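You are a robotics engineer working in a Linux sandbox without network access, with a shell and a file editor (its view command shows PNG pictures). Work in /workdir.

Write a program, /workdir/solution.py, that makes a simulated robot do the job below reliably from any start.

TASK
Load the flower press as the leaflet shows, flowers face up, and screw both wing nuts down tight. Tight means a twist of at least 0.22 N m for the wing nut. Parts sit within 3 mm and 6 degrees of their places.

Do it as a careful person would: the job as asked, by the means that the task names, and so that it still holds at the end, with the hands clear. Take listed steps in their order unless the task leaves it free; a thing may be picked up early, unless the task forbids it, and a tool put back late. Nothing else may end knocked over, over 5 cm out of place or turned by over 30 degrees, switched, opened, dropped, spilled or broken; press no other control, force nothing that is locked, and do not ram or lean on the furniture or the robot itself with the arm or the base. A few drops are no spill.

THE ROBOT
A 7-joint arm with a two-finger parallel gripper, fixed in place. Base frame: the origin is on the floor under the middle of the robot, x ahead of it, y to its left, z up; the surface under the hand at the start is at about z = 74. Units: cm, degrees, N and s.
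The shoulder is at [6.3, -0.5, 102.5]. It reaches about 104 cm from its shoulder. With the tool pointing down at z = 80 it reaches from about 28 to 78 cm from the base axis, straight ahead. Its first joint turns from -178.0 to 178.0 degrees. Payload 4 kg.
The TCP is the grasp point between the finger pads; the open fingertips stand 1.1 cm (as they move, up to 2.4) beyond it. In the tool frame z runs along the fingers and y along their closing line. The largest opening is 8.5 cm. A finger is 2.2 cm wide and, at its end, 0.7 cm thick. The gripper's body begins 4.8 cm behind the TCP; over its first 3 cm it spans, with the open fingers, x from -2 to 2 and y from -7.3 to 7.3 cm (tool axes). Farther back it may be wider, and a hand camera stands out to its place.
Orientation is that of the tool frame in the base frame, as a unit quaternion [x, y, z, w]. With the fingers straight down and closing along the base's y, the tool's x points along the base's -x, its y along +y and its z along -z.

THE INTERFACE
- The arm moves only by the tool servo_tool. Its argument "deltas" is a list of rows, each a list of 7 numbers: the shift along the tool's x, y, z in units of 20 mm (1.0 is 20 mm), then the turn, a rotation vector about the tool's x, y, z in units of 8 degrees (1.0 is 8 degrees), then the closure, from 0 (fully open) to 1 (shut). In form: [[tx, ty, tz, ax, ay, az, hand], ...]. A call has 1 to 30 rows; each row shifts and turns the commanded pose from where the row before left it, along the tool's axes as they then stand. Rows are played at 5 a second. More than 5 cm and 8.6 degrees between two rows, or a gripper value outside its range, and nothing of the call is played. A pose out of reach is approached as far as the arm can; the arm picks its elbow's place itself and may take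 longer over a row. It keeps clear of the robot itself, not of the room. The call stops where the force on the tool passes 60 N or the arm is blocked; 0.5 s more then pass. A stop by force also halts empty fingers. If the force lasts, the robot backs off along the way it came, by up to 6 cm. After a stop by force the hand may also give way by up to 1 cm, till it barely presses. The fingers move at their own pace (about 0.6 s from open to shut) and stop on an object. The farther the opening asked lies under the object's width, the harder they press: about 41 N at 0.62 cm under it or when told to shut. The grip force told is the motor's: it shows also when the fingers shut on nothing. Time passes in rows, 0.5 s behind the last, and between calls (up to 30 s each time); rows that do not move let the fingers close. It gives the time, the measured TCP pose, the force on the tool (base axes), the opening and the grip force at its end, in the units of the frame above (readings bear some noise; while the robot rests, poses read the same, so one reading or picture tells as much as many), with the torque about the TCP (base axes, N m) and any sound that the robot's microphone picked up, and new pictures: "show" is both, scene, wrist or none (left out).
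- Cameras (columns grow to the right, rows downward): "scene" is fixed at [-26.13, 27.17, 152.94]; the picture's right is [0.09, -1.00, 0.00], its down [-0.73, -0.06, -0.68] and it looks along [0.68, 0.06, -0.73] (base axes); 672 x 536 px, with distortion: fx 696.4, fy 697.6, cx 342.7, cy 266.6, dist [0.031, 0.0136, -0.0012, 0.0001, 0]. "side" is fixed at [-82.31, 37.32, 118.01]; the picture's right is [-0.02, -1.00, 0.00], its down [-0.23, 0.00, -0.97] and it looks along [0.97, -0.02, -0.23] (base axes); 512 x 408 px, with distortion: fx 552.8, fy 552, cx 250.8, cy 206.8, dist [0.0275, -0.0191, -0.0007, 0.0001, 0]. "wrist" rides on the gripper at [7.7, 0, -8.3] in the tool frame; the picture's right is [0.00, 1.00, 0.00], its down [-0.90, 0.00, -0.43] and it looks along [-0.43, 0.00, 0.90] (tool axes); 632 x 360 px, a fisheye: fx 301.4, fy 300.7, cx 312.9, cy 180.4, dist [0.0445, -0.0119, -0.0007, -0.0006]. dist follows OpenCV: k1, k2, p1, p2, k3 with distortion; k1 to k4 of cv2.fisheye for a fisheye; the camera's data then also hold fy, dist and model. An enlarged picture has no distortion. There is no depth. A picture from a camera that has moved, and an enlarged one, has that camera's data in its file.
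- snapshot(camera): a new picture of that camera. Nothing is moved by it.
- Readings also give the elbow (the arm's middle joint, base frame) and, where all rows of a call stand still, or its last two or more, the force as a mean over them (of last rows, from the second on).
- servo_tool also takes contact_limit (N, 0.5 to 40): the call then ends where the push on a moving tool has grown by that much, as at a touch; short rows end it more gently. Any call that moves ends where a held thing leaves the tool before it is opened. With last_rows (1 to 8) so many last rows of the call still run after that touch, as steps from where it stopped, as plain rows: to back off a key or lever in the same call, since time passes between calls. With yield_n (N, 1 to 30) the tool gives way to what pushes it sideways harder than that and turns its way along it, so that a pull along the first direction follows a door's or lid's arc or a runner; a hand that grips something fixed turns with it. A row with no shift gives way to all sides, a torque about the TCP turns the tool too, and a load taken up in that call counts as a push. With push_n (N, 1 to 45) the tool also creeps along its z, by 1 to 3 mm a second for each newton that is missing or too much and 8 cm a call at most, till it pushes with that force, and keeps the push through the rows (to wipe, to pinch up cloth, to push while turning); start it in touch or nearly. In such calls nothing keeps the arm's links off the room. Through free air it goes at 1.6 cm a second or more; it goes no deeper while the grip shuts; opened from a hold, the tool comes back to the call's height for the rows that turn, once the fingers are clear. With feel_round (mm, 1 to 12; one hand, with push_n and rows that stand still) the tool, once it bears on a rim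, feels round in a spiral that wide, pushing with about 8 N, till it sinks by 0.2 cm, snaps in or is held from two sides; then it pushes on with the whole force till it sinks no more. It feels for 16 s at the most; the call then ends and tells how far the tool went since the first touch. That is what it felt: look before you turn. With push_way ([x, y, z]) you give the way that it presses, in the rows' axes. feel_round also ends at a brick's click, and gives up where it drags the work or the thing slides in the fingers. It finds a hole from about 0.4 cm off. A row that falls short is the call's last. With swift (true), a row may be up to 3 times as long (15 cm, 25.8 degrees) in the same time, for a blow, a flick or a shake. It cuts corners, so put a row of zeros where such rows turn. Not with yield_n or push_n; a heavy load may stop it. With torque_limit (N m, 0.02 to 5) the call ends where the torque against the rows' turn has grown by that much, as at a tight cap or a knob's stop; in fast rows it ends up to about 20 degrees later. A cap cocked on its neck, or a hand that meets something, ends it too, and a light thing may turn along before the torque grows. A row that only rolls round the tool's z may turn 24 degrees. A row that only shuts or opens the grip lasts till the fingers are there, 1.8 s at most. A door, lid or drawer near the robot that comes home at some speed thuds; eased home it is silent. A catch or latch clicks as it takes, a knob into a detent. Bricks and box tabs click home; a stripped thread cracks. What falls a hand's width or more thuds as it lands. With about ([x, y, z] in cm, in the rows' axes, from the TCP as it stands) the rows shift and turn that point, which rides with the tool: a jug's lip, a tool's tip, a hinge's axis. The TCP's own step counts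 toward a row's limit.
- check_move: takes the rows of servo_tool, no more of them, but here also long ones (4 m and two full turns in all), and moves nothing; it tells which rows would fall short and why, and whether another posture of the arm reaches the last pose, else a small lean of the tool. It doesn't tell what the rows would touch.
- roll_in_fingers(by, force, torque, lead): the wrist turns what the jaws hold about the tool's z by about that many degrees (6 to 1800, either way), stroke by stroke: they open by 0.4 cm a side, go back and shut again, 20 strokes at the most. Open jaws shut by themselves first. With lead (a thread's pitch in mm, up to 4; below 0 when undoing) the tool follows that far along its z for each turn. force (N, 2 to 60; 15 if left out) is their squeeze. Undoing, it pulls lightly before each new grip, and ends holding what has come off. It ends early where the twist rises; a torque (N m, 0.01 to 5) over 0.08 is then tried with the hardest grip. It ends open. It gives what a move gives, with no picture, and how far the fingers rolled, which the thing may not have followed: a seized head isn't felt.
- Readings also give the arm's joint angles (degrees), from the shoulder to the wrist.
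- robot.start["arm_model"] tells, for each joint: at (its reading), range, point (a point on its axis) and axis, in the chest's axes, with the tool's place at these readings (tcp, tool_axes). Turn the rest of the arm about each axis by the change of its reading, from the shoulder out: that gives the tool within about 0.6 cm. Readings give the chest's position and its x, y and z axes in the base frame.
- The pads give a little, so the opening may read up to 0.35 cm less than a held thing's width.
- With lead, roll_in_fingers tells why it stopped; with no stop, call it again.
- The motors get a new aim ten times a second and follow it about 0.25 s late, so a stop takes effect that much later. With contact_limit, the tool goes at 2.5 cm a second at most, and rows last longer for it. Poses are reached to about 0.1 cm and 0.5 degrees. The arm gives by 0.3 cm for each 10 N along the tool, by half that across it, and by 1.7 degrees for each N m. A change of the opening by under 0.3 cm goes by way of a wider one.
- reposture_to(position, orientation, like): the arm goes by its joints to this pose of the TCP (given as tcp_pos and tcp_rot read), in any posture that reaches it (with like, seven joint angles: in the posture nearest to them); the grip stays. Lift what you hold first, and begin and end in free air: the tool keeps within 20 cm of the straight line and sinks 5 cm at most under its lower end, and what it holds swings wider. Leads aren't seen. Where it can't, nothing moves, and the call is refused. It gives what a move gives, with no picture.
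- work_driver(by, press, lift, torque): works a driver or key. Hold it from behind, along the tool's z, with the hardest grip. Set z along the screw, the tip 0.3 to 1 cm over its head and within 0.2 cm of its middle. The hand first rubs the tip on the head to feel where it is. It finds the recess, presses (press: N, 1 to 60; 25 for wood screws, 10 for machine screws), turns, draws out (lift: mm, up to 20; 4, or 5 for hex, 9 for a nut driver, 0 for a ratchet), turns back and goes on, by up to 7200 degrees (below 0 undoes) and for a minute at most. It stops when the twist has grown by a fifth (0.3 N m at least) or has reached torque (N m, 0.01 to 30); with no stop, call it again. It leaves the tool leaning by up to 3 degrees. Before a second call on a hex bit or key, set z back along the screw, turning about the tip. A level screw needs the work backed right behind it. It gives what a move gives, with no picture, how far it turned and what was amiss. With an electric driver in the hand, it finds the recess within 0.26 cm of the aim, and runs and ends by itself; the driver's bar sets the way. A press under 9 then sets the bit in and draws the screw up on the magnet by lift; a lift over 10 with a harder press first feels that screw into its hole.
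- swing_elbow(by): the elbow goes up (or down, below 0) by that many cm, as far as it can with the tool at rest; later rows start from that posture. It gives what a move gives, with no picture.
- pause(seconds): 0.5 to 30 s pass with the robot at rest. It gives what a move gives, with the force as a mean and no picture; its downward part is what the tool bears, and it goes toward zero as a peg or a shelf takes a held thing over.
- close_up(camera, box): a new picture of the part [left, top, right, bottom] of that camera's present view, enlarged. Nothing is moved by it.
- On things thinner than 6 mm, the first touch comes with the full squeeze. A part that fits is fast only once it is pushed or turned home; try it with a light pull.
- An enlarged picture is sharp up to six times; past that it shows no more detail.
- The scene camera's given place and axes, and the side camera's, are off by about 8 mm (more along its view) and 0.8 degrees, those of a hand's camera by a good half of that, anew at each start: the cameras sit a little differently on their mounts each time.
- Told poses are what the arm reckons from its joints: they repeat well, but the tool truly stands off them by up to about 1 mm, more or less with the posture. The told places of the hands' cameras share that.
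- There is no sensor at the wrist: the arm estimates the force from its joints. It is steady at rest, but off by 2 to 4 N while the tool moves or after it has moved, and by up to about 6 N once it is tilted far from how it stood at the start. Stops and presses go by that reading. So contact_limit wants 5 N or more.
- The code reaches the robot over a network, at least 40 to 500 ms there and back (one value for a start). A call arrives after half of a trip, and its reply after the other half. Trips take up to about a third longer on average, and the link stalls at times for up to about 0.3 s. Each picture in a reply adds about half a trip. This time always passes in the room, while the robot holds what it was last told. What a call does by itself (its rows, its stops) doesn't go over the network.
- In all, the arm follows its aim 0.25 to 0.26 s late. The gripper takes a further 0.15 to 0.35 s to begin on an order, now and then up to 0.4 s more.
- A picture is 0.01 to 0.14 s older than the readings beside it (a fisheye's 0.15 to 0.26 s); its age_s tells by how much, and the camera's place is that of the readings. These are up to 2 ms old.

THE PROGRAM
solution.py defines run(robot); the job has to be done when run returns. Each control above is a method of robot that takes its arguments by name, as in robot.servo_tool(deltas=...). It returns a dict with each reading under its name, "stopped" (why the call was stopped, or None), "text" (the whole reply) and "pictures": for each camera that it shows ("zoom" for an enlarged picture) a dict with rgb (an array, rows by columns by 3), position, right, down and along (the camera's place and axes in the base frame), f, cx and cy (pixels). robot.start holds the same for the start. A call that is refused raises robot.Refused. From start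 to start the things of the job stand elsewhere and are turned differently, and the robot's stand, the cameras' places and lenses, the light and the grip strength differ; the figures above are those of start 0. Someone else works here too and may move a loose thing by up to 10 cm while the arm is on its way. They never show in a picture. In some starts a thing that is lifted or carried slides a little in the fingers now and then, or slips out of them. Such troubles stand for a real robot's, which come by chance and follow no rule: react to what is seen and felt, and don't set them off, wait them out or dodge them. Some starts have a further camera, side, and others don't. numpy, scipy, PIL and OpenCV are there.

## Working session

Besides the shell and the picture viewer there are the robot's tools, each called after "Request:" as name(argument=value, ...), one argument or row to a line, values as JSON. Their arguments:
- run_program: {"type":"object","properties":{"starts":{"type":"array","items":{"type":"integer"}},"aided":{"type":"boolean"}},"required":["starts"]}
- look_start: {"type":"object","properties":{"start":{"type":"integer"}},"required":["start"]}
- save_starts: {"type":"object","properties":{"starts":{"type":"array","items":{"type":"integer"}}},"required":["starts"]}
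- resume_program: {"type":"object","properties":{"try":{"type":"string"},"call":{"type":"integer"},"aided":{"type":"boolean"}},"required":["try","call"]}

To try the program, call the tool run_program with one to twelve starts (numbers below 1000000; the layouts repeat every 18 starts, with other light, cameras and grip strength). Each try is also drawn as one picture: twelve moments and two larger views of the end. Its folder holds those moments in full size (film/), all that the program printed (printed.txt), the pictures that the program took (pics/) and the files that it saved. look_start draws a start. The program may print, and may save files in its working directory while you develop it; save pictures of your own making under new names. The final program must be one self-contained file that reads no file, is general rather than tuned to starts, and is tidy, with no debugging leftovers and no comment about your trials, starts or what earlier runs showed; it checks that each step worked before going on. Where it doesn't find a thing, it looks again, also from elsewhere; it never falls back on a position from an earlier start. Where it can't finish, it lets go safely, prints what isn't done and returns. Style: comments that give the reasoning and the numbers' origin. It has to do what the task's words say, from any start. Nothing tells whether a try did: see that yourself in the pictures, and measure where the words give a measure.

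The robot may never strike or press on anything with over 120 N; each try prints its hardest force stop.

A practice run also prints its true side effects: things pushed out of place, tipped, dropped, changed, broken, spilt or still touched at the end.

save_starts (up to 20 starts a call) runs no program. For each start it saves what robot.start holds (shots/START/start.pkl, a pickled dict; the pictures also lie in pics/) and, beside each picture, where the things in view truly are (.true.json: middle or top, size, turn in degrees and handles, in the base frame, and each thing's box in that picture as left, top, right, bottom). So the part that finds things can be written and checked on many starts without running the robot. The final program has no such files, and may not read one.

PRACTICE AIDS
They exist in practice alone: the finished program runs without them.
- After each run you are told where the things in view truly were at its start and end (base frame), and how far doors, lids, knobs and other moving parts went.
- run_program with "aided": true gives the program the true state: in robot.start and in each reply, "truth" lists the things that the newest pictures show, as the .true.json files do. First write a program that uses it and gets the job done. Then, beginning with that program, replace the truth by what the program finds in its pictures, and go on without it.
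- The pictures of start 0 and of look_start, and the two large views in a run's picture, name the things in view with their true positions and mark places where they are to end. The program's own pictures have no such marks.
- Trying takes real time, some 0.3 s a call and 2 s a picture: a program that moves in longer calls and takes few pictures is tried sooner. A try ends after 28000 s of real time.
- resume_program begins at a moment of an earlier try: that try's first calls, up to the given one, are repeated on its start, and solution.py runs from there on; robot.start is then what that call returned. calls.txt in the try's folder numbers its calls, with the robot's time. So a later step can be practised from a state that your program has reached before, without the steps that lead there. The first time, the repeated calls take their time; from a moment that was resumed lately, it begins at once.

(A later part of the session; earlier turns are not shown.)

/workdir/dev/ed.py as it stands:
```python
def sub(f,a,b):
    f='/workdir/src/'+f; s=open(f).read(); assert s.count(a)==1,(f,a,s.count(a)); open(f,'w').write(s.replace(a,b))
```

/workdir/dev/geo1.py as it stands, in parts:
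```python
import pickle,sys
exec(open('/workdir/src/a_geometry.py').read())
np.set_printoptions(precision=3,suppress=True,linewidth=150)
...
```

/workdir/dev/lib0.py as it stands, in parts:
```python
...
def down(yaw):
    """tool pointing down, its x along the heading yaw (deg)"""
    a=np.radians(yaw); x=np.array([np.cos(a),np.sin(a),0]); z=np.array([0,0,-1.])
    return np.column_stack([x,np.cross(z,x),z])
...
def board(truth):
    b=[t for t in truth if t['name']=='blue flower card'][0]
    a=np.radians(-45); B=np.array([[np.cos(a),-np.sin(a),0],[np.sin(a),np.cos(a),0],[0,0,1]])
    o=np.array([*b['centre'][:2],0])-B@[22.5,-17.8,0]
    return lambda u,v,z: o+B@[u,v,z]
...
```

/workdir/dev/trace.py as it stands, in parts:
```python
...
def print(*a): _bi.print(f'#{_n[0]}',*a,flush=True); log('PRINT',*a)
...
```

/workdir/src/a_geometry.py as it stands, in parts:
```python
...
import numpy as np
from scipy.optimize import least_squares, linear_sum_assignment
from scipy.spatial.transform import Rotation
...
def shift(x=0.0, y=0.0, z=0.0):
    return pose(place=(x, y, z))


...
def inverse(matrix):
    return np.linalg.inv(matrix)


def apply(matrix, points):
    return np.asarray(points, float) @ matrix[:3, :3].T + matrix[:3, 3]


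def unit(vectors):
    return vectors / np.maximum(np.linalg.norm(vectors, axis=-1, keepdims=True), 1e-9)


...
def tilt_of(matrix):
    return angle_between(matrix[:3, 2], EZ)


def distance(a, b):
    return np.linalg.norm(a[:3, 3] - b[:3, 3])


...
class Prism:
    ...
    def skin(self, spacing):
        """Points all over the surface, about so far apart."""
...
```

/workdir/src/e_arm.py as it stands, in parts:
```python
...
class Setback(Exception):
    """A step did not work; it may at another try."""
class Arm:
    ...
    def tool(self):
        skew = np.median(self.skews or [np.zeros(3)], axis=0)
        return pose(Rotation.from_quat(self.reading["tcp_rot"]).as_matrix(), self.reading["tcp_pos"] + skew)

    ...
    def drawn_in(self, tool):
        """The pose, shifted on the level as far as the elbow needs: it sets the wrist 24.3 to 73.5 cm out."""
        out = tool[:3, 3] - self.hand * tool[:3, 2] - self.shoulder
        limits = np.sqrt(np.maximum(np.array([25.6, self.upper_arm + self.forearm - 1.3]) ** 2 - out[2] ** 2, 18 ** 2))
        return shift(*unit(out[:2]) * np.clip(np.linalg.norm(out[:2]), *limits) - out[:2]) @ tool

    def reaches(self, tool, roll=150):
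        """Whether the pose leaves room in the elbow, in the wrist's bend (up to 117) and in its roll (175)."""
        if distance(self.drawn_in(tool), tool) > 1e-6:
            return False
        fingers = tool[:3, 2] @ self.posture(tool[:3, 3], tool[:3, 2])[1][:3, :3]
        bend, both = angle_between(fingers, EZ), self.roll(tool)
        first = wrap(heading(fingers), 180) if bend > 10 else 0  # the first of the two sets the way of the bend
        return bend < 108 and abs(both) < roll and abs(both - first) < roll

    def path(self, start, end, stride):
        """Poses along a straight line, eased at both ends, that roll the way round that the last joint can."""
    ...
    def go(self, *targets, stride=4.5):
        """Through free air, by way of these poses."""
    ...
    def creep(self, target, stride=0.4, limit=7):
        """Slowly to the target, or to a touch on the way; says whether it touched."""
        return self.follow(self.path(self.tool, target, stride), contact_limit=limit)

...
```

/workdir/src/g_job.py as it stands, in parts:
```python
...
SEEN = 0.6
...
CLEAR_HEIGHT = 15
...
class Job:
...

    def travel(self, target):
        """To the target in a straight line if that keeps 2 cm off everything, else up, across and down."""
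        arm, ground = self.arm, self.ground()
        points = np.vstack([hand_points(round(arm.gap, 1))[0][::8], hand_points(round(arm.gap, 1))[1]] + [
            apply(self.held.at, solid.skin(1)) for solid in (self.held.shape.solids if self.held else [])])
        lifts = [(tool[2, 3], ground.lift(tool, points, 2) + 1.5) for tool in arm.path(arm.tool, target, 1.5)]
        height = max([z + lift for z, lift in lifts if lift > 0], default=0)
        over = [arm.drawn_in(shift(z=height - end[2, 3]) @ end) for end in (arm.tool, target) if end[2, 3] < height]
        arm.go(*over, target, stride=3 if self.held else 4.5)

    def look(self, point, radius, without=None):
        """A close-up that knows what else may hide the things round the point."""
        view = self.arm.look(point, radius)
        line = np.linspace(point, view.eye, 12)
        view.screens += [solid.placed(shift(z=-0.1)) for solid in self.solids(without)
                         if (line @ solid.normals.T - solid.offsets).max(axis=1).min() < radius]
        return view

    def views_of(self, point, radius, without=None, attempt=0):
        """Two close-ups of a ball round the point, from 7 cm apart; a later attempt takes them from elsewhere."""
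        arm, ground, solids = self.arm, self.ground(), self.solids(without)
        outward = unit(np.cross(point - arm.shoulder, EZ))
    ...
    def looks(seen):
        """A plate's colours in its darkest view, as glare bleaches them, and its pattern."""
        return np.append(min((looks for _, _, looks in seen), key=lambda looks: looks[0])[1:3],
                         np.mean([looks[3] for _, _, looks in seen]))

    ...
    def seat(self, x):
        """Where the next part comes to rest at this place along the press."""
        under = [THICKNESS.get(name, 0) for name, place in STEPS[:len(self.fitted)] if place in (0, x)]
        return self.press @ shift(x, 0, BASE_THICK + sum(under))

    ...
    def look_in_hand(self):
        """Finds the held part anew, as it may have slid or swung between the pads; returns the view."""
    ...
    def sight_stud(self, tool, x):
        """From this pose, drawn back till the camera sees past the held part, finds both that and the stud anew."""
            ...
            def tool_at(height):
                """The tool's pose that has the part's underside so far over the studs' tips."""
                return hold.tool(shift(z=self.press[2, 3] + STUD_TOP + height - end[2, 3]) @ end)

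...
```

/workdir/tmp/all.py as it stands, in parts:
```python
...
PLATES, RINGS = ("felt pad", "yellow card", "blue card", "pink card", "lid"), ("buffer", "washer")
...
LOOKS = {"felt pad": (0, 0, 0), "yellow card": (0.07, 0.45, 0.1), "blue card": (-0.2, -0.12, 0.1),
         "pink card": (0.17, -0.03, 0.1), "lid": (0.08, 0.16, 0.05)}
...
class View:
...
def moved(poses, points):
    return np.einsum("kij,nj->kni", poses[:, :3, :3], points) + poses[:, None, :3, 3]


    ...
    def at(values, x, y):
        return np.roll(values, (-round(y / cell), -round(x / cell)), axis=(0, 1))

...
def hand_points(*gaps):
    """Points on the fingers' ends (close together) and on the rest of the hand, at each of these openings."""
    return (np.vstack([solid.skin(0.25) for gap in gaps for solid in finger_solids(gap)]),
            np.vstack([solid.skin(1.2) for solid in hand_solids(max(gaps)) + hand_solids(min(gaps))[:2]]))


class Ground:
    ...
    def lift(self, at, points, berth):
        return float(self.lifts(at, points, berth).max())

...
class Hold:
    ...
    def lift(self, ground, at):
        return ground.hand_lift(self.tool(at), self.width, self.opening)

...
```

```bash
cd /workdir; sed -n 270,501p src/g_job.py
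```

```text
    def take(self, part, seat):
        arm, ground = self.arm, self.ground(without=part)
        # The part's own height is known better than the board's, so what it lies on is set to meet it.
        sunk = ground.lift(part.at, part.shape.corners, 0)
        if abs(sunk) < 0.2:
            ground.to_board = shift(z=sunk) @ ground.to_board

        def next_step(hold):
            if self.release_pose(hold, seat, ground) is not None:
                return 0
            lean = hold.lean_left()
            return 6 if lean is None else 1.5 + lean / 16

        grasp = choose_grasp(part, arm, ground, next_step)
        if grasp is None:
            self.drag_clear(part, ground)
            raise Setback(f"there was no room to take the {part.name}")
        hold, tool = grasp
        arm.grip(hold.opening)
        self.travel(tool @ shift(z=-3))
        view = self.look(part.middle, part.shape.radius + 1, without=part)
        at, share = fit(part.shape, part.at, [view], 0.25, [1, 1, 1, 5, 5, 5 * (part.name not in RINGS)])
        if share < SEEN:
            raise Setback(f"the {part.name} is no longer where it was")
        tool, part.at = levelled(at) @ inverse(part.at) @ tool, levelled(at)
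        if arm.creep(tool @ shift(z=-0.15)):
            raise Setback(f"the fingers met something on the way to the {part.name}")
        arm.settle(tool)
        arm.grip(hold.width - SQUEEZE[part.name])
        if not arm.gripping or abs(arm.gap - hold.width) > 0.5:
            raise Setback(f"the fingers did not close on the {part.name}")
        error = inverse(arm.tool) @ tool
        hold.at = shift(error[0, 3], 0, error[2, 3]) @ hold.at
        self.loose.remove(part)
        self.held = hold
        self.lift_off()

    def lift_off(self):
        """Lifts the part just taken. A plate that hangs on a stud is levelled first, or it would jam and lift the press."""
        arm, hold = self.arm, self.held
        at, ways = arm.tool @ hold.at, []
        for x, stud in itertools.product((-STUD_X, STUD_X), repeat=2):
            hole = apply(at, (x, 0, 0))
            if hold.name in PLATES and np.linalg.norm((hole - self.seat(stud)[:3, 3])[:2]) < 0.5:
                top = apply(at, hold.shape.corners)[:, 2].max()
                ways = [hold.tool(level((*hole[:2], top), heading(at[:3, 0])) @ shift(-x))]
        arm.go(*ways, shift(z=3) @ (ways or [arm.tool])[0], stride=1)
        if not arm.gripping:
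            raise Setback(f"the {hold.name} has slipped from the fingers")

    def drag_clear(self, part, ground):
        """Slides a part that leaves no room for the fingers toward freer ground, with the shut fingers on its top."""
        arm, options = self.arm, []
        skin = np.vstack([solid.skin(0.4) for solid in part.shape.solids])
        for way in raised(circle(1, corners=16), 0) @ self.board[:3, :3].T:
            path = [ground.lift(shift(*step * way) @ part.at, skin, 0) for step in np.arange(0, 3.6, 0.5)]
            crowded = ground.lifts(shift(*3.5 * way) @ part.at, skin, 1.3) + apply(part.at, skin)[:, 2] - self.board[2, 3]
            options.append((np.abs(crowded).clip(0, 2).mean() + 3 * max(0, max(path) - path[0] - 0.05), 3.5 * way))
        way = min(options, key=lambda option: option[0])[1]
        top = apply(part.at, skin)
        top = top[np.linalg.norm((top - part.middle)[:, :2], axis=1) < 1, 2].max()
        tools = [pointing_down((*part.middle[:2], top + fingertip(0)), heading(part.at[:3, 0]) + aside) for aside in range(0, 360, 45)]
        tools = [tool for tool in tools if arm.reaches(tool) and arm.reaches(shift(*way) @ tool) and ground.hand_lift(tool, 0) < 0.1]
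        if tools:
            arm.grip(0)
            self.travel(shift(z=1) @ tools[0])
            arm.creep(shift(z=-0.3) @ tools[0], stride=0.2, limit=5)
            arm.follow(arm.path(arm.tool, shift(*way) @ arm.tool, 0.4), push_n=6)
            part.at = shift(*way) @ part.at

    def look_in_hand(self):
        """Finds the held part anew, as it may have slid or swung between the pads; returns the view."""
        arm, hold = self.arm, self.held
        if not arm.gripping:
            raise Setback(f"the {hold.name} has slipped from the fingers")
        plate, at = hold.name in PLATES, arm.tool @ hold.at
        if hold.name in RINGS:  # like the other parts, it then has its y along the closing line
            at = at @ turn(EZ, heading(hold.at[1, :3]) - 90)
        view = arm.look(apply(at, hold.shape.middle) - (0 if plate else 0.8 * EZ), 9 if plate else 3.4)
        closing = np.eye(3)[np.abs(arm.tool[:3, 1] @ at[:3, :3]).argmax()]
        spread = [1, 1, 1, *20 * closing + 4] * np.append(np.ones(5), hold.name not in RINGS)
        fits = [fit(hold.shape, at, [view], 0.2, spread)]
        if fits[0][1] < 0.8:
            swings = [closing * step * (4 if plate else 12) for step in range(-6, 7)]
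            for swing in swings + [EZ * spin for spin in (-30, -15, 15, 30) if hold.name == "wing nut"]:
                near = search(hold.shape, at @ nudged(hold.shape, [0, 0, 0, *swing])[0], view,
                              [*1.5 * (1 - closing), 0, 0, 0], 0.1)
                near, share = fit(hold.shape, near, [view], 0.2, spread)
                # A washer swung by 70 degrees has the same outline again, so the smaller swing is preferred.
                fits.append((near, share - 0.002 * angle_between(near[:3, 2], at[:3, 2])))
        found, share = best_of(fits)
        if share < SEEN - 0.1:
            raise Setback(f"the {hold.name} does not show in the hand")
        hold.at = inverse(view.tool) @ found
        return view

    def sight_stud(self, tool, x):
        """From this pose, drawn back till the camera sees past the held part, finds both that and the stud anew."""
        arm, hold = self.arm, self.held
        tip = apply(self.press, raised(circle(0.6, (x, 0), 8), STUD_TOP))
        for _ in range(10):
            if not any(solid.placed(tool @ hold.at).hides(tip, (tool @ arm.mount)[:3, 3]).any() for solid in hold.shape.solids):
                break
            tool = shift(*-0.3 * unit(tool[:3, 0] * (1, 1, 0))) @ tool
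        self.travel(tool)
        view = self.look_in_hand()
        view.screens += [solid.placed(view.tool @ hold.at) for solid in hold.shape.solids]
        stud = search(STUD, self.press @ shift(x), view, [0.2, 0.2, 0, 0, 0, 0], 0.03)
        stud, share = fit(STUD, stud, [view], 0.06, [1, 1, 0, 0, 0, 0])
        if share > 0.5:
            self.press = stud @ shift(-x)

    def thread_on(self, x):
        """Brings the held part down over the stud or studs; says whether the hand could hold it that way."""
        arm, hold, plate = self.arm, self.held, self.held.name in PLATES
        for _ in range(4):
            end = self.release_pose(hold, self.seat(x), self.ground())
            if end is None:
                return False

            def tool_at(height):
                """The tool's pose that has the part's underside so far over the studs' tips."""
                return hold.tool(shift(z=self.press[2, 3] + STUD_TOP + height - end[2, 3]) @ end)

            planned = hold.at
            if plate:
                self.travel(tool_at(2))
                self.look_in_hand()
            else:
                self.sight_stud(tool_at(2), x)
            if angle_between(hold.at[:3, 2], planned[:3, 2]) > 5:  # it has swung, so the hand leans and looks again
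                continue
            end = self.release_pose(hold, self.seat(x), self.ground())
            if end is None:
                return False
            arm.go(tool_at(0.3), stride=1)
            arm.settle(tool_at(0.25))
            if self.start_nut(x) if hold.name == "wing nut" else self.slide_down(end):
                return True
            arm.go(shift(z=2) @ arm.tool, stride=1)
        raise Setback(f"the {hold.name} does not go onto the studs")

    def slide_down(self, end):
        """Lowers the held part over the studs' tips and on to its end pose; says whether it went on."""
        arm, hold, before = self.arm, self.held, self.held.at
        rest = max(0.0, self.press[2, 3] + STUD_TOP - 1 - end[2, 3])
        # A part that misses a stud is stopped by it, or gives way in the fingers; 1 cm down that shows.
        if arm.creep(hold.tool(shift(z=rest) @ end), stride=0.2, limit=6):
            return False
        self.look_in_hand()
        gave = apply(hold.at, hold.shape.middle) - apply(before, hold.shape.middle)
        if np.linalg.norm(gave) > 0.35 or angle_between(hold.at[:3, 2], before[:3, 2]) > (2.5 if hold.name in PLATES else 9):
            return False
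        hold.at = before
        if rest:
            arm.creep(hold.tool(end))
        return True

    def let_go(self, rise=3):
        """Opens and rises; returns the part as it was left."""
        hold, self.held = self.held, None
        part = self.in_work = Part(hold.name, self.arm.tool @ hold.at)
        self.arm.grip(hold.opening)
        if rise:
            self.arm.go(shift(z=rise) @ self.arm.tool, stride=1.5)
        return part

    def lay_down(self):
        """Sets the held part on a free place, upright if the hand can turn it so far, to take it anew."""
        arm, hold, ground = self.arm, self.held, self.ground()
        if hold.name in PLATES:
            places = [(self.board @ shift(x, y, RISER_HEIGHT), [np.eye(4)]) for x, y in RISERS]
        else:
            lean = hold.lean_left()
            if lean is None:
                # It stays as it hangs under upright fingers, closing toward the robot: the hand can then lean
                # along the board, where it has the most room.
                ways = [pointing_down((0, 0, 0), way) @ pose(hold.at[:3, :3]) for way in (0, 180)]
            else:
                ways = [turn(EZ, way) @ hold.resting(lean) for way in range(0, 360, 30)]
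            places = [(self.board @ shift(x, y), ways) for x in range(-12, 13, 2) for y in range(-18, 3, 2)]
        room = hold.shape.corners * (1, 1, 0) if hold.name in PLATES else np.zeros((1, 3))
        options = []
        for place, ways in places:
            if ground.lift(place, room, 0.8 if hold.name in PLATES else 2.8) < 0.1:
                for way in ways:
                    at = place @ shift(z=0.05 - apply(way, hold.shape.corners)[:, 2].min()) @ way
                    rise, tool = max(0.0, hold.lift(ground, at)), hold.tool(at)
                    if rise < hold.drop + 0.1 and arm.reaches(tool, 135) and arm.reaches(shift(z=6) @ tool, 135):
                        cost = distance(place, self.board @ shift(y=-13)) / 20 + abs(arm.roll(tool)) / 150 + 3 * rise
                        options.append((cost, shift(z=rise) @ tool))
        if not options:
            raise Setback(f"no free place for the {hold.name}")
        tool = min(options, key=lambda option: option[0])[1]
        self.travel(shift(z=2) @ tool)
        if not arm.creep(tool):
            arm.settle(tool)
        return self.let_go()

    def look_at_seat(self, x, radius, attempt):
        """A close-up from over the press; a later attempt has the light from another side."""
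        arm = self.arm
        arm.grip(OPEN)
        way = heading(arm.tool[:3, 0]) if attempt == 0 else heading(self.press[:3, 0]) + 90 * attempt
        for way in (way, way + 90, way + 180):
            over = pointing_down(apply(self.press, (x, 0, STUD_TOP + 7)), way) @ shift(-2)
            if arm.reaches(over, 160):
                break
        self.travel(over)
        return arm.look(apply(self.press, (x, 0, STUD_TOP - 1.5)), radius)

    def check_seated(self, name, x, attempt):
        """The pose of the plate or ring, if it lies on its seat."""
        seat, plate = self.seat(x), name in PLATES
        view = self.look_at_seat(x, 9 if plate else 3, attempt)
        if plate:
            press, share = fit(STUDS, self.press, [view], 0.15, [1, 1, 0, 0, 0, 5])
            if share > 0.5:
                self.press, seat = press, press @ inverse(self.press) @ seat
        at, share = fit(SHAPES[name], seat, [view], 0.15, [1, 1, 0.3, 1, 1, 5 * plate])
        # The part under it has the same outline, so the colour on top has to be the right one as well.
        face = at @ shift(z=THICKNESS[name])
        if plate:
            under = self.fitted[-1].name if self.fitted else "lid"  # the base is of the lid's wood
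            looks = plate_looks(view, face)[1:]
            right = np.linalg.norm(looks - LOOKS[name]) < np.linalg.norm(looks - LOOKS[under])
        else:
            redness = np.median(sample(tint(view, "buffer"), view.project(apply(face, raised(circle(0.65), 0)))[None]))
            right = (redness > 0.25) == (name == "buffer")
        if share < 0.4 or distance(at, seat) > 0.3 or tilt_of(at) > 2.5 or not right:
            raise Setback(f"the {name} does not lie on its seat")
        return seat
```

```bash
cd /workdir; cat src/h_nuts.py; cat dev/exp.sh dev/inject.py dev/trace.py dev/rec.sh dev/tt.sh
```

```text
    # ------------------------------------------------------------ the wing nuts

    def start_nut(self, x):
        """Presses the held nut lightly on the stud's tip and turns it as far as the wrist goes; says whether it took."""
        arm, axis = self.arm, self.press @ shift(x)

        def turn_about_stud(degrees, **options):
            start = inverse(axis) @ arm.tool
            steps = np.linspace(0, degrees, int(abs(degrees) / 8) + 2)[1:]
            return arm.follow([axis @ turn(EZ, -step) @ start for step in steps], torque_limit=STOP_TWIST, **options)

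        arm.creep(shift(z=-0.45) @ arm.tool, stride=0.15, limit=5)
        if not turn_about_stud(-2 * FIRST_ROLL - 6, push_n=5):
            with contextlib.suppress(Setback):
                at = self.find_nut(x, axis[2, 3] + STUD_TOP - 0.3)
                if at[2, 3] < axis[2, 3] + STUD_TOP - 0.12:  # the stud's tip is in its hole
                    self.held.at = inverse(arm.tool) @ at
                    return True
        turn_about_stud(FIRST_ROLL - arm.roll(arm.tool))  # off the thread again, or lifting it would lift the press
        return False

    def on_stud(self, at):
        """Whether a nut at this pose sits square on a stud. It may then be on the thread, and must not be lifted."""
        x, y, z = apply(inverse(self.press), at[:3, 3])
        return tilt_of(at) < 8 and np.hypot(abs(x) - STUD_X, y) < 0.4 and z > STACK_TOP - 0.5

    def find_nut(self, x, z, view=None):
        """The pose of the nut that sits on this stud at about this height."""
        shape, place = SHAPES["wing nut"], np.append(self.seat(x)[:2, 3], z)
        view = view or self.arm.look(place + 0.8 * EZ, 3)
        # The arm's error changes by up to 2 mm as the wrist rolls, so the nut is also sought to the sides.
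        at, share = best_of(fit(shape, search(shape, level(place, way), view, [0.21, 0.21, 0.51, 0, 0, 16], 0.1), [view],
                                0.15, [1, 1, 1, 5, 5, 20]) for way in range(0, 180, 30))
        if share < SEEN or not self.on_stud(at):
            raise Setback("the wing nut does not sit square on its stud")
        return at

    def stroke(self, x, at, end, step, **options):
        """Turns the nut by about half a turn, till the wrist's roll is at end; returns its pose and if it bound.

        The fingers take it by the hub, with the wings between them: where the hub slips, the pads' edges
        drive the wings.
        """
        arm = self.arm
        tool = pointing_down((*self.seat(x)[:2, 3], at[2, 3] + 0.3 + fingertip(2 * HUB_RADIUS)), heading(at[:3, 0]))
        if not 60 <= (end - arm.roll(tool)) * np.sign(end) < 240:
            tool = tool @ turn(EZ, 180)
        if distance(arm.tool, tool) > 1:
            self.travel(shift(z=2.5) @ tool)
            arm.creep(tool)
        else:
            arm.roll_by(arm.roll(tool) - arm.roll(arm.tool))
        arm.settle(tool, within=0.07)
        arm.grip(0)
        if abs(arm.gap - 2 * HUB_RADIUS) > 0.6:
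            raise Setback("the fingers did not close on the wing nut's hub")
        bound = arm.roll_by(end - arm.roll(arm.tool), step, **options)
        arm.grip(CLEAR_OF_WINGS)
        return self.find_nut(x, at[2, 3]), bound

    def tighten(self, x, at, stops=2):
        """Screws the nut down till the torque has stopped so many strokes in a row; returns its pose."""
        arm, in_a_row = self.arm, 0
        tip, washer = self.press[2, 3] + STUD_TOP, self.press[2, 3] + STACK_TOP
        arm.grip(CLEAR_OF_WINGS)
        for _ in range(26):  # the 0.9 cm of 1 mm thread take 18 half turns
            # While the nut is high it may not have taken yet, so it is pressed on. Near the washer the rows
            # are short, as a stop takes effect 0.25 s late.
            press = {"push_n": 5} if at[2, 3] > tip - 0.22 else {}
            step = 22.5 if at[2, 3] > washer + 0.25 else 10
            at, bound = self.stroke(x, at, 90, step, torque_limit=STOP_TWIST, **press)
            in_a_row = in_a_row + 1 if bound else 0
            if in_a_row == stops and at[2, 3] < washer + 0.3:
                arm.go(shift(z=4) @ arm.tool)
                return at
            if in_a_row == 3:  # it binds before it is down, so it is undone, to be started anew
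                for _ in range(int((tip - at[2, 3]) / 0.05)):
                    at = self.stroke(x, at, -90, 22.5)[0]
                in_a_row = 0
        raise Setback("the wing nut does not get tight")

    # ------------------------------------------------------------ the whole

    def make_fast(self, attempt, at=None):
        """Notes the next part as fitted if it is on its seat; a nut that is on its stud is screwed down first."""
        name, x = STEPS[len(self.fitted)]
        if name == "wing nut":
            if at is None:
                at = self.find_nut(x, self.seat(x)[2, 3] + 0.4, self.look_at_seat(x, 3, attempt))
            at = self.tighten(x, at)
        else:
            at = self.check_seated(name, x, attempt)
        self.fitted.append(Part(name, at))
        self.in_work = None

    def fit_next(self, *parts):
        name, x = STEPS[len(self.fitted)]
        parts = parts or [part for part in self.loose if part.name == name]
        if not parts:
            raise Setback(f"no {name} is in sight")
        part = min(parts, key=lambda part: np.linalg.norm(part.middle - self.seat(x)[:3, 3]) + tilt_of(part.at))
        for _ in range(4):
            self.in_work = part
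            self.take(part, self.seat(x))
            if self.thread_on(x):
                return self.make_fast(0, self.let_go(0 if name == "wing nut" else 3).at)
            part = self.lay_down()
            if name not in PLATES:
                self.arm.grip(OPEN)
                part = self.inspect(name, part.middle)
            self.loose.append(part)
        raise Setback(f"the {name} cannot be held as it goes on")

    def free_hand(self):
        """Sets down what the fingers hold, if anything, and rises clear."""
        arm = self.arm
        if self.held and arm.gripping:
            arm.go(arm.drawn_in(shift(z=2) @ arm.tool), stride=1)
            with contextlib.suppress(Setback):
                self.look_in_hand()
            self.lay_down()
        elif self.held:
            self.in_work = Part(self.held.name, arm.tool @ self.held.at)
        self.held = None
        if arm.reading["grip_force"] > 1:
            arm.grip(min(arm.gap + 1.1, OPEN))
        if self.board is not None and arm.tool[2, 3] < self.board[2, 3] + CLEAR_HEIGHT - 1:
            back = arm.drawn_in(arm.tool @ shift(z=-2.5))
            arm.go(back, arm.drawn_in(shift(z=max(0, self.board[2, 3] + CLEAR_HEIGHT - back[2, 3])) @ back), stride=2)

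    def try_again(self, attempt):
        """After a setback the part may be on its seat after all. If not, it is looked for, later with all the rest."""
        self.free_hand()
        with contextlib.suppress(Setback):
            return self.make_fast(attempt)
        self.free_hand()
        names = [name for name, _ in STEPS[len(self.fitted):]]
        views, found = self.wide_views(attempt - 1), []
        self.loose = [part for part in self.loose if part is not self.in_work]
        if attempt % 3 == 0 or self.in_work is None:
            self.survey(views, sorted(set(names)), attempt - 1)
        elif names[0] not in PLATES:
            self.survey(views, names[:1], attempt - 1)
        if names[0] in PLATES and sum(part.name == names[0] for part in self.loose) < names.count(names[0]):
            with contextlib.suppress(Setback):
                found = [self.note_fallen(views, names[0], self.in_work.middle if self.in_work else self.press[:3, 3])]
        self.fit_next(*found)

    def check_first_nut(self, attempt):
        """Drawing down one end of the lid may slacken the nut at the other."""
        self.free_hand()
        at = self.find_nut(-STUD_X, self.fitted[-2].at[2, 3], self.look_at_seat(-STUD_X, 3, attempt))
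        self.tighten(-STUD_X, at, stops=1)

    def load(self):
        self.find_board()
        insist(self.prepare, 3)
        while len(self.fitted) < len(STEPS):
            insist(lambda attempt: self.try_again(attempt) if attempt else self.fit_next(), TRIES)
        insist(self.check_first_nut, 3)


def insist(step, tries):
    """Calls step(attempt) till it works."""
    for attempt in range(tries):
        try:
            return step(attempt)
        except Setback as trouble:
            if attempt == tries - 1:
                raise
            print(f"Trying again: {trouble}.")


def run(robot):
    job = Job(robot)
    try:
        job.load()
        print("The press is loaded and both wing nuts are tight.")
    except Setback as trouble:
        left = ", ".join(name for name, _ in STEPS[len(job.fitted):]) or "the last check of the first wing nut"
        print(f"Stopped: {trouble}. Not done: {left}.")
    with contextlib.suppress(Setback):
        job.free_hand()
#!/bin/bash
# experiment: all sources + tracing + the given script
cd /workdir; cat src/*.py dev/vis.py dev/trace.py $1 > solution.py; python3 -m py_compile solution.py
# dev only: lets go of the part at a random moment of its carry, to practise the recovery
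_rng=np.random.default_rng(); _inj=dict(arm=False,count={})
def _t_on(self,x,_f=Job.thread_on):
    k=len(self.fitted); c=_inj['count'].get(k,0)
    if self.held.name in DROP and _rng.random()<(1 if c==0 else .3 if c==1 else 0): _inj['arm']=True
    _inj['count'][k]=c+1
    return _f(self,x)
Job.thread_on=_t_on
def _play(self,rows,_f=Arm.play,**o):
    if _inj['arm'] and len(rows)>4:
        _inj['arm']=False; n=len(rows)-3; k=int(_rng.integers(int(n*.35),n+1)); c=float(np.clip(1-self.asked_gap/OPEN,0,1)); c2=max(0,1-(self.gap+.7)/OPEN)
        R=[[*map(float,r),c] for r in rows[:k]]+[[*map(float,r),c2] for r in (list(rows[k:k+3]))]+[[0]*6+[c2]]*2
        for i in range(0,len(R),30): self.reading=self.ask('servo_tool',deltas=R[i:i+30])
        _f(self,[np.zeros(6)]*3); log('DROPPED',_job[0].held.name,k,n,rel(self.tool@_job[0].held.at)); return True
    return _f(self,rows,**o)
Arm.play=_play
def _nf(self,views,name,place,_f=Job.note_fallen):
    seen={}
    for v in views:
        for t in (_pk.load(open(f'views/{v.picture["n"]:04d}.pkl','rb'))['truth'] or []):
            if t['name'].split()[0]==name.split()[0] or (name=='lid' and 'lid' in t['name']): seen[tuple(t['centre'])]=t
    for t in seen.values():
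        p=apply(inverse(self.board),t['centre'])
        if t['tilt'] or abs(t['yaw']+45)>1 or (abs(abs(p[0])-22.5)>.5 and np.hypot(*p[:2])>.3): log('TRUE',name,p.round(1),'yaw',t['yaw']+45,'tilt',t['tilt'])
    part=_f(self,views,name,place); log('FOUND',name,apply(inverse(self.board),part.middle).round(1),rel(part.at)[-24:],[v.picture['n'] for v in views][::6]); return part
Job.note_fallen=_nf
def _run(robot):
    job=Job(robot); job.find_board(); insist(job.prepare,3)
    try:
        while len(job.fitted)<UPTO: insist(lambda attempt: job.try_again(attempt) if attempt else job.fit_next(), TRIES)
    except Setback as e: print('STOPPED',e,len(job.fitted))
    with contextlib.suppress(Setback): job.free_hand()
# dev only: log every call and save every view
import pickle as _pk, os as _os, time as _tm, builtins as _bi, traceback as _tb
np.set_printoptions(precision=3,suppress=True,linewidth=170)
_truth=[None]; _n=[0]; _f=[None]; _job=[None]
def log(*a):
    if _f[0] is None: _f[0]=open('trace.txt','w')
    _bi.print(*a,file=_f[0],flush=True)
def print(*a): _bi.print(f'#{_n[0]}',*a,flush=True); log('PRINT',*a)
def rel(T):
    J=_job[0]; return show(inverse(J.board)@T) if J is not None and J.board is not None else show(T)
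def _trace(robot):
    class T:
        def __getattr__(s,k):
            f=getattr(robot,k)
            if not callable(f) or k=='Refused': return f
            def g(**kw):
                r=f(**kw); _n[0]+=1
                if 'truth' in r: _truth[0]=r['truth']
                if 'tcp_pos' in r:
                    d=kw.get('deltas'); o={a:b for a,b in kw.items() if a!='deltas'}
                    log(f"   #{_n[0]} t{r['clock']} {sys._getframe(3).f_code.co_name} n={len(d) if d else ''} {o or ''} p{r['tcp_pos']} F{r['contact_force']} T{r['torque']} gap {r['finger_gap']} {r['grip_force']} j{[round(j) for j in r['joint angles'][2:]]} {r['stopped'] or ''}", [l for l in r['text'].split('\n') if l.split(':')[0] not in ('clock','tcp_pos','tcp_rot','contact_force','torque','finger_gap','grip_force','joint angles','elbow','chest position','chest axes') and not l.startswith(('joints allow','stopped'))] or '')
                return r
            return g
    return T()
import sys
_look=Arm.look
def _l(self,p,r):
    v=_look(self,p,r); v.n=v.picture['n']=_n[0]; _os.makedirs('views',exist_ok=True)
    _pk.dump(dict(rgb=v.picture['rgb'],white=self.white,f=v.f,cx=v.centre[0],cy=v.centre[1],camera=v.camera,tool=v.tool,gap=self.gap,point=p,truth=_truth[0]),open(f'views/{_n[0]:04d}.pkl','wb'))
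    log(f'   #{_n[0]} look r={r}')
    return v
Arm.look=_l
_fit=fit; _k=[0]
def fit(shape,at,views,reach,spread):
    T,q=_fit(shape,at,views,reach,spread); fr=sys._getframe(1)
    while fr.f_code.co_name in ('best_of','<listcomp>','<genexpr>'): fr=fr.f_back
    who=fr.f_code.co_name
    if who!='sight_plates' and not (who=='look_in_hand' and 'swing' in fr.f_locals and q<.6) and not (who=='find_nut' and q<.55) and not (who=='inspect' and len(views)>1 and q<.5):
        name=([k for k,v in SHAPES.items() if v is shape]+['other'])[0]; d=inverse(at)@T; _k[0]+=1
        log(f'FIT {_k[0]} {who} {name} share {q:.2f} at {rel(T)} moved {T[:3,3]-at[:3,3]} {np.degrees(Rotation.from_matrix(d[:3,:3]).as_rotvec()).round(1)}')
        _os.makedirs('fits',exist_ok=True); cv2.imwrite(f'fits/{_k[0]:03d}_{_n[0]}_{who}.jpg',draw(views[0],[(shape,T,(0,255,0))]))
    return T,q
def _wrap(name):
    f=getattr(Job,name)
    def g(self,*a,**k):
        _job[0]=self; log(f'>> {name}',*[x for x in a if isinstance(x,(str,int,float))],f'cpu {_tm.process_time():.0f}')
        if name=='fit_next':
            A=self.arm; _pk.dump(dict(board=self.board,press=self.press,loose=[(p.name,p.at) for p in self.loose],fitted=[(p.name,p.at) for p in self.fitted],mount=A.mount,white=A.white,skew=np.median(A.skews,axis=0),asked=A.asked_gap),open(f'state_{_n[0]}.pkl','wb'))
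        try: return f(self,*a,**k)
        except Setback as e: log(f'!! {name}: {e}'); raise
    setattr(Job,name,g)
for _m in ('find_board','calibrate','note_plates','inspect','survey','find_studs','take','thread_on','lay_down','check_seated','fit_next','start_nut','tighten','try_again','slide_down','check_first_nut','free_hand','note_fallen','drag_clear'): _wrap(_m)
_cg=choose_grasp
def choose_grasp(part,arm,ground,nxt):
    r=_cg(part,arm,ground,nxt)
    if r is None: log('GRASP none',rel(part.at)); return r
    h,T=r; log(f'GRASP {part.name} w {h.width:.2f} open {h.opening:.2f} tool {rel(T)} roll {arm.roll(T):.0f} in hand {show(h.at)} next {nxt(h):.1f}'); return h,T
_sm=solve_mount
def solve_mount(s):
    m,e=_sm(s); log('MOUNT',[len(x) for x in s],m[:3,3],np.degrees(Rotation.from_matrix((inverse(TOLD_MOUNT)@m)[:3,:3]).as_rotvec()),e); return m,e
_pl=plate_looks
def plate_looks(v,f):
    r=_pl(v,f)
    if sys._getframe(1).f_code.co_name=='check_seated': log('LOOKS',r)
    return r
def restore(job,f):
    d=_pk.load(open(f,'rb')); A=job.arm; job.board,job.press=d['board'],d['press']; A.mount,A.white,A.skews,A.asked_gap=d['mount'],d['white'],[d['skew']],d['asked']
    job.loose=[Part(*p) for p in d['loose']]; job.fitted=[Part(*p) for p in d['fitted']]; _job[0]=job
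_run=run
def run(robot):
    try: _run(_trace(robot))
    except Exception: log(_tb.format_exc()); raise
    finally: print(f'end cpu {_tm.process_time():.0f}')
def resumed(robot,start,state):
    class P:
        def __getattr__(s,k): return getattr(robot,k)
    p=P(); p.start=_pk.load(open(f'/workdir/shots/{start}/start.pkl','rb'))
    job=Job(p); restore(job,f'/workdir/runs/{state}.pkl'); job.arm.reading=robot.pause(seconds=0.5); return job
#!/bin/bash
grep -E '^(DROPPED|TRUE|FOUND|GRASP|PRINT|>> (drag|lay_down|survey))|^!! (note_fallen)' /workdir/runs/$1/trace.txt | sed -e 's/  */ /g; s/\[ /[/g; s/PRINT Trying again/--/; s/ w 5.00 open/ o/; s/ cpu.*//' | sed -E 's/([0-9]\.[0-9])[0-9]+/\1/g' | cut -c1-150
#!/bin/bash
# compact trace: tt.sh run from to
sed -n "/#$2 /,/#$3 /p" /workdir/runs/$1/trace.txt | sed -e "s/\['mean force: /m/; s/\]'\]/]/; s/'contact_limit': /cl/; s/, /,/g; s/^   //; s/  */ /g" | cut -c1-${4:-210}
```

```bash
cd /workdir; ls runs | tail -40 | tr '\n' ' '; echo; cat dev/ed.py; grep -h "^FIT .* take " runs/01[0-9]_*/trace.txt | python3 -c "
import sys,re,collections
d=collections.defaultdict(list)
for l in sys.stdin:
    m=re.match(r'FIT \d+ take (.*) share (\S+)',l); d[m[1]].append(float(m[2]))
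for k,v in d.items(): print(k,len(v),sorted(v)[:12])
"; grep -h "^FIT .* check_seated " runs/01[0-9]_*/trace.txt | python3 -c "
import sys,re,collections
d=collections.defaultdict(list)
for l in sys.stdin:
    m=re.match(r'FIT \d+ check_seated (.*) share (\S+)',l); d[m[1]].append(float(m[2]))
for k,v in d.items(): print(k,len(v),sorted(v)[:14])
"
```

```text
002_start0 003_start0 004_start0 005_start10 005_start11 005_start13 005_start3 005_start7 007_start4 008_start4 009_start4 010_start4 011_start4 012_start4 013_start4 014_start4 015_start19 015_start20 015_start23 015_start24 015_start26 015_start27 017_start18 017_start19 017_start2 018_start19 018_start23 018_start26 018_start27 
def sub(f,a,b):
    f='/workdir/src/'+f; s=open(f).read(); assert s.count(a)==1,(f,a,s.count(a)); open(f,'w').write(s.replace(a,b))
buffer 9 [0.94, 0.95, 0.97, 0.98, 0.98, 0.99, 0.99, 0.99, 1.0]
washer 10 [0.98, 1.0, 1.0, 1.0, 1.0, 1.0, 1.0, 1.0, 1.0, 1.0]
wing nut 18 [0.01, 0.41, 0.6, 0.68, 0.88, 0.9, 0.91, 0.92, 0.92, 0.92, 0.92, 0.94]
felt pad 37 [0.94, 0.94, 0.95, 0.95, 0.95, 0.95, 0.95, 0.95, 0.95, 0.95, 0.96, 0.96]
yellow card 14 [0.36, 0.43, 0.49, 0.54, 0.97, 0.98, 0.99, 0.99, 0.99, 1.0, 1.0, 1.0]
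blue card 17 [0.96, 0.98, 0.98, 0.99, 0.99, 0.99, 0.99, 1.0, 1.0, 1.0, 1.0, 1.0]
pink card 6 [0.98, 1.0, 1.0, 1.0, 1.0, 1.0]
lid 4 [1.0, 1.0, 1.0, 1.0]
buffer 9 [0.76, 0.79, 0.83, 0.83, 0.85, 0.85, 0.85, 0.86, 0.87]
washer 10 [0.78, 0.8, 0.8, 0.82, 0.82, 0.82, 0.83, 0.83, 0.83, 0.85]
other 94 [0.08, 0.23, 0.45, 0.62, 0.62, 0.63, 0.66, 0.67, 0.68, 0.7, 0.7, 0.71, 0.73, 0.73]
felt pad 43 [0.27, 0.38, 0.38, 0.39, 0.47, 0.49, 0.51, 0.58, 0.6, 0.61, 0.64, 0.68, 0.73, 0.78]
yellow card 20 [0.67, 0.76, 0.77, 0.77, 0.78, 0.78, 0.78, 0.78, 0.79, 0.8, 0.8, 0.81, 0.81, 0.82]
blue card 21 [0.27, 0.34, 0.38, 0.4, 0.53, 0.63, 0.64, 0.68, 0.68, 0.81, 0.84, 0.88, 0.9, 0.91]
pink card 6 [0.8, 0.91, 0.91, 0.91, 0.92, 0.94]
lid 4 [0.9, 0.93, 0.95, 0.95]
```

```bash
cd /workdir; cp -r src tmp/src_ctx5_start; cat > tmp/e1.py <<'EOF'
exec(open('/workdir/dev/ed.py').read())
sub('g_job.py','''    def travel(self, target):
        """To the target in a straight line if that keeps 2 cm off everything, else up, across and down."""
        arm, ground = self.arm, self.ground()
        points = np.vstack([hand_points(round(arm.gap, 1))[0][::8], hand_points(round(arm.gap, 1))[1]] + [
            apply(self.held.at, solid.skin(1)) for solid in (self.held.shape.solids if self.held else [])])
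        lifts = [(tool[2, 3], ground.lift(tool, points, 2) + 1.5) for tool in arm.path(arm.tool, target, 1.5)]
        height = max([z + lift for z, lift in lifts if lift > 0], default=0)
        over = [arm.drawn_in(shift(z=height - end[2, 3]) @ end) for end in (arm.tool, target) if end[2, 3] < height]
        arm.go(*over, target, stride=3 if self.held else 4.5)
''','''    def travel(self, target):
        """To the target in a straight line if that keeps 2 cm off everything, else up, across and down."""
        arm, ground, points = self.arm, self.ground(), np.vstack(hand_points(round(self.arm.gap, 1)))
        lifts = [(tool[2, 3], ground.lift(tool, points, 2) + 1.5) for tool in arm.path(arm.tool, target, 1.5)]
        height = max([z + lift for z, lift in lifts if lift > 0], default=0)
        arm.go(*[arm.at_height(end, height) for end in (arm.tool, target) if end[2, 3] < height], target)

    def carry(self, *targets):
        """Takes the held part by way of these poses. It rises no sooner than it must, so that it cannot fall far."""
        arm, hold, ground = self.arm, self.held, self.ground()
        points = np.vstack([*hand_points(hold.width), *(apply(hold.at, solid.skin(1)) for solid in hold.shape.solids)])
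        line = [arm.tool]
        for target in targets:
            line += arm.path(line[-1], target, 2.5)
        # Things lie up to 1.9 cm high, and may have been moved. What is known is passed with 1.2 cm to spare.
        heights = [tool[2, 3] + max(ground.lift(tool, points, 2) + 1.2,
                                    self.board[2, 3] + 2.3 - apply(tool, points)[:, 2].min()) for tool in line]
        heights = maximum_filter1d(heights, 3)
        heights = np.minimum(np.maximum.accumulate(heights), np.maximum.accumulate(heights[::-1])[::-1])
        arm.go(*[arm.at_height(tool, height) for tool, height in zip(line, heights)], targets[-1], stride=3)
''')
sub('a_geometry.py','from scipy.optimize','from scipy.ndimage import maximum_filter1d\nfrom scipy.optimize')
sub('e_arm.py','''    def reaches(self''','''    def at_height(self, tool, z):
        return self.drawn_in(shift(z=z - tool[2, 3]) @ tool)

    def reaches(self''')
sub('g_job.py','''            tool = shift(*-0.3 * unit(tool[:3, 0] * (1, 1, 0))) @ tool
        self.travel(tool)''','''            tool = shift(*-0.3 * unit(tool[:3, 0] * (1, 1, 0))) @ tool
        self.carry(tool)''')
sub('g_job.py','''                self.travel(tool_at(2))
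                self.look_in_hand()
            else:
                self.sight_stud(tool_at(2), x)''','''                # It comes over the studs end first: a plate that falls on them sideways may turn over.
                along = apply(inverse(self.press), (arm.tool @ hold.at)[:3, 3])[0]
                ways = [arm.drawn_in(shift(*np.sign(along) * 17 * self.press[:3, 0]) @ tool_at(-3))] * int(abs(along) > 12)
                self.carry(*ways, tool_at(1.3))
                self.look_in_hand()
            else:
                self.sight_stud(tool_at(1.5), x)''')
sub('g_job.py','''        self.travel(shift(z=2) @ tool)
        if not arm.creep(tool):''','''        self.carry(shift(z=2) @ tool)
        if not arm.creep(tool):''')
sub('g_job.py','''        arm.go(*ways, shift(z=3) @ (ways or [arm.tool])[0], stride=1)
''','''        arm.go(*ways, shift(z=3 if ways else 1.5) @ (ways or [arm.tool])[0], stride=1)
''')
sub('g_job.py','''        if share < SEEN:
            raise Setback(f"the {part.name} is no longer where it was")''','''        if share < (0.8 if part.name in PLATES else SEEN):  # a plate that was slid along still meets 0.7 of its edges
            raise Setback(f"the {part.name} is no longer where it was")''')
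sub('g_job.py','''            right = np.linalg.norm(looks - LOOKS[name]) < np.linalg.norm(looks - LOOKS[under])
''','''            right = np.linalg.norm(looks - LOOKS[name]) < np.linalg.norm(looks - LOOKS[under])
            right &= name == "lid" or (looks[2] > 0.02) == (name != "felt pad")  # glare bleaches cards, but not flowers
''')
sub('g_job.py','''        if share < 0.4 or distance(at, seat) > 0.3 or tilt_of(at) > 2.5 or not right:''','''        if share < 0.65 or distance(at, seat) > 0.3 or at[2, 3] < seat[2, 3] - 0.16 or tilt_of(at) > 2.5 or not right:''')
sub('h_nuts.py','''arm.go(back, arm.drawn_in(shift(z=max(0, self.board[2, 3] + CLEAR_HEIGHT - back[2, 3])) @ back), stride=2)''','''arm.go(back, arm.at_height(back, max(back[2, 3], self.board[2, 3] + CLEAR_HEIGHT)), stride=2)''')
EOF
python3 tmp/e1.py; dev/exp.sh; python3 tmp/tr.py 0 3 7 10 11 12 13 | grep -v -E "felt|card|lid|press" | cut -c1-150
```

```text
    rubber buffer [ -9.  -22.7] [23.9, 26.0, 74.9] r=32 [1.9, 1.9, 0.8] 171 90 [73.6, 76.1]
    rubber buffer [11.  -7.3] [48.9, 22.8, 75.6] r=49 [1.9, 1.9, 0.8] -4 0 [75.2, 76.0]
    wing nut [-11.2  -5.3] [34.6, 39.9, 76.1] r=49 [3.4, 1.3, 1.8] -141 0 [75.2, 77.0]
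    wing nut [  7.3 -21. ] [36.6, 15.7, 76.1] r=34 [3.4, 1.3, 1.8] 1 0 [75.2, 77.0]
    rubber buffer [12.3 -8.5] [45.5, 31.6, 75.6] r=51 [1.9, 1.9, 0.8] -22 0 [75.2, 76.0]
    rubber buffer [  6.5 -22.5] [31.5, 25.8, 74.4] r=36 [1.9, 1.9, 0.8] 9 0 [74.0, 74.8]
    wing nut [  0.2 -23. ] [26.7, 29.9, 74.9] r=36 [3.4, 1.3, 1.8] 28 0 [74.0, 75.8]
    wing nut [ -6.5 -22.7] [22.1, 34.8, 75.1] r=38 [3.4, 1.3, 1.8] 70 26 [73.5, 76.7]
    rubber buffer [-7.3 -6.5] [43.6, 36.3, 75.6] r=52 [1.9, 1.9, 0.8] 36 0 [75.2, 76.0]
    rubber buffer [  9.3 -18.8] [46.7, 15.8, 75.6] r=44 [1.9, 1.9, 0.8] -36 0 [75.2, 76.0]
    wing nut [10.7 -5.4] [57.1, 24.3, 76.1] r=57 [3.4, 1.3, 1.8] -70 0 [75.2, 77.0]
    wing nut [ 15.5 -23. ] [48.1, 8.5, 74.9] r=43 [3.4, 1.3, 1.8] -166 0 [74.0, 75.8]
    rubber buffer [  4.5 -13.4] [40.0, 37.2, 75.6] r=50 [1.9, 1.9, 0.8] 103 0 [75.2, 76.0]
    rubber buffer [-6.3 -8.4] [35.9, 48.4, 75.6] r=57 [1.9, 1.9, 0.8] -122 0 [75.2, 76.0]
    wing nut [ 11.8 -21.4] [39.5, 26.4, 76.1] r=43 [3.4, 1.3, 1.8] -64 0 [75.2, 77.1]
    wing nut [ -6.5 -23.3] [25.2, 38.0, 74.5] r=43 [3.4, 1.3, 1.8] -22 117 [73.5, 75.5]
    rubber buffer [12.   0.9] [59.0, 17.2, 75.6] r=56 [1.9, 1.9, 0.8] -176 0 [75.2, 76.0]
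    rubber buffer [ 10.5 -20.7] [42.7, 3.0, 75.6] r=37 [1.9, 1.9, 0.8] 32 0 [75.2, 76.0]
    wing nut [  0.4 -17.9] [37.5, 12.2, 76.1] r=34 [3.4, 1.3, 1.8] 85 0 [75.2, 77.0]
    wing nut [ -4.8 -22.7] [30.4, 12.4, 75.1] r=27 [3.4, 1.3, 1.8] 90 32 [73.4, 76.8]
    rubber buffer [-28.1  14.2] [33.0, 69.1, 75.6] r=74 [1.9, 1.9, 0.8] 122 0 [75.2, 76.0]
    rubber buffer [24.1 14.7] [70.2, 32.5, 75.6] r=72 [1.9, 1.9, 0.8] -87 0 [75.2, 76.0]
    wing nut [3.3 6.5] [49.7, 41.4, 76.1] r=60 [3.4, 1.3, 1.8] -142 0 [75.2, 77.0]
    wing nut [  1.4 -21. ] [28.9, 23.4, 76.1] r=33 [3.4, 1.3, 1.8] 30 0 [75.2, 77.0]
    rubber buffer [  6.1 -15.5] [46.7, 27.5, 75.6] r=49 [1.9, 1.9, 0.8] 144 0 [75.2, 76.0]
    rubber buffer [24.7 13.7] [80.5, 35.0, 75.6] r=82 [1.9, 1.9, 0.8] 163 0 [75.2, 76.0]
    wing nut [-1.4  8.5] [58.4, 49.8, 76.1] r=72 [3.4, 1.3, 1.8] 108 0 [75.2, 77.0]
    wing nut [  5.8 -22.9] [41.3, 22.5, 75.1] r=42 [3.4, 1.3, 1.8] 67 15 [73.7, 76.4]
```

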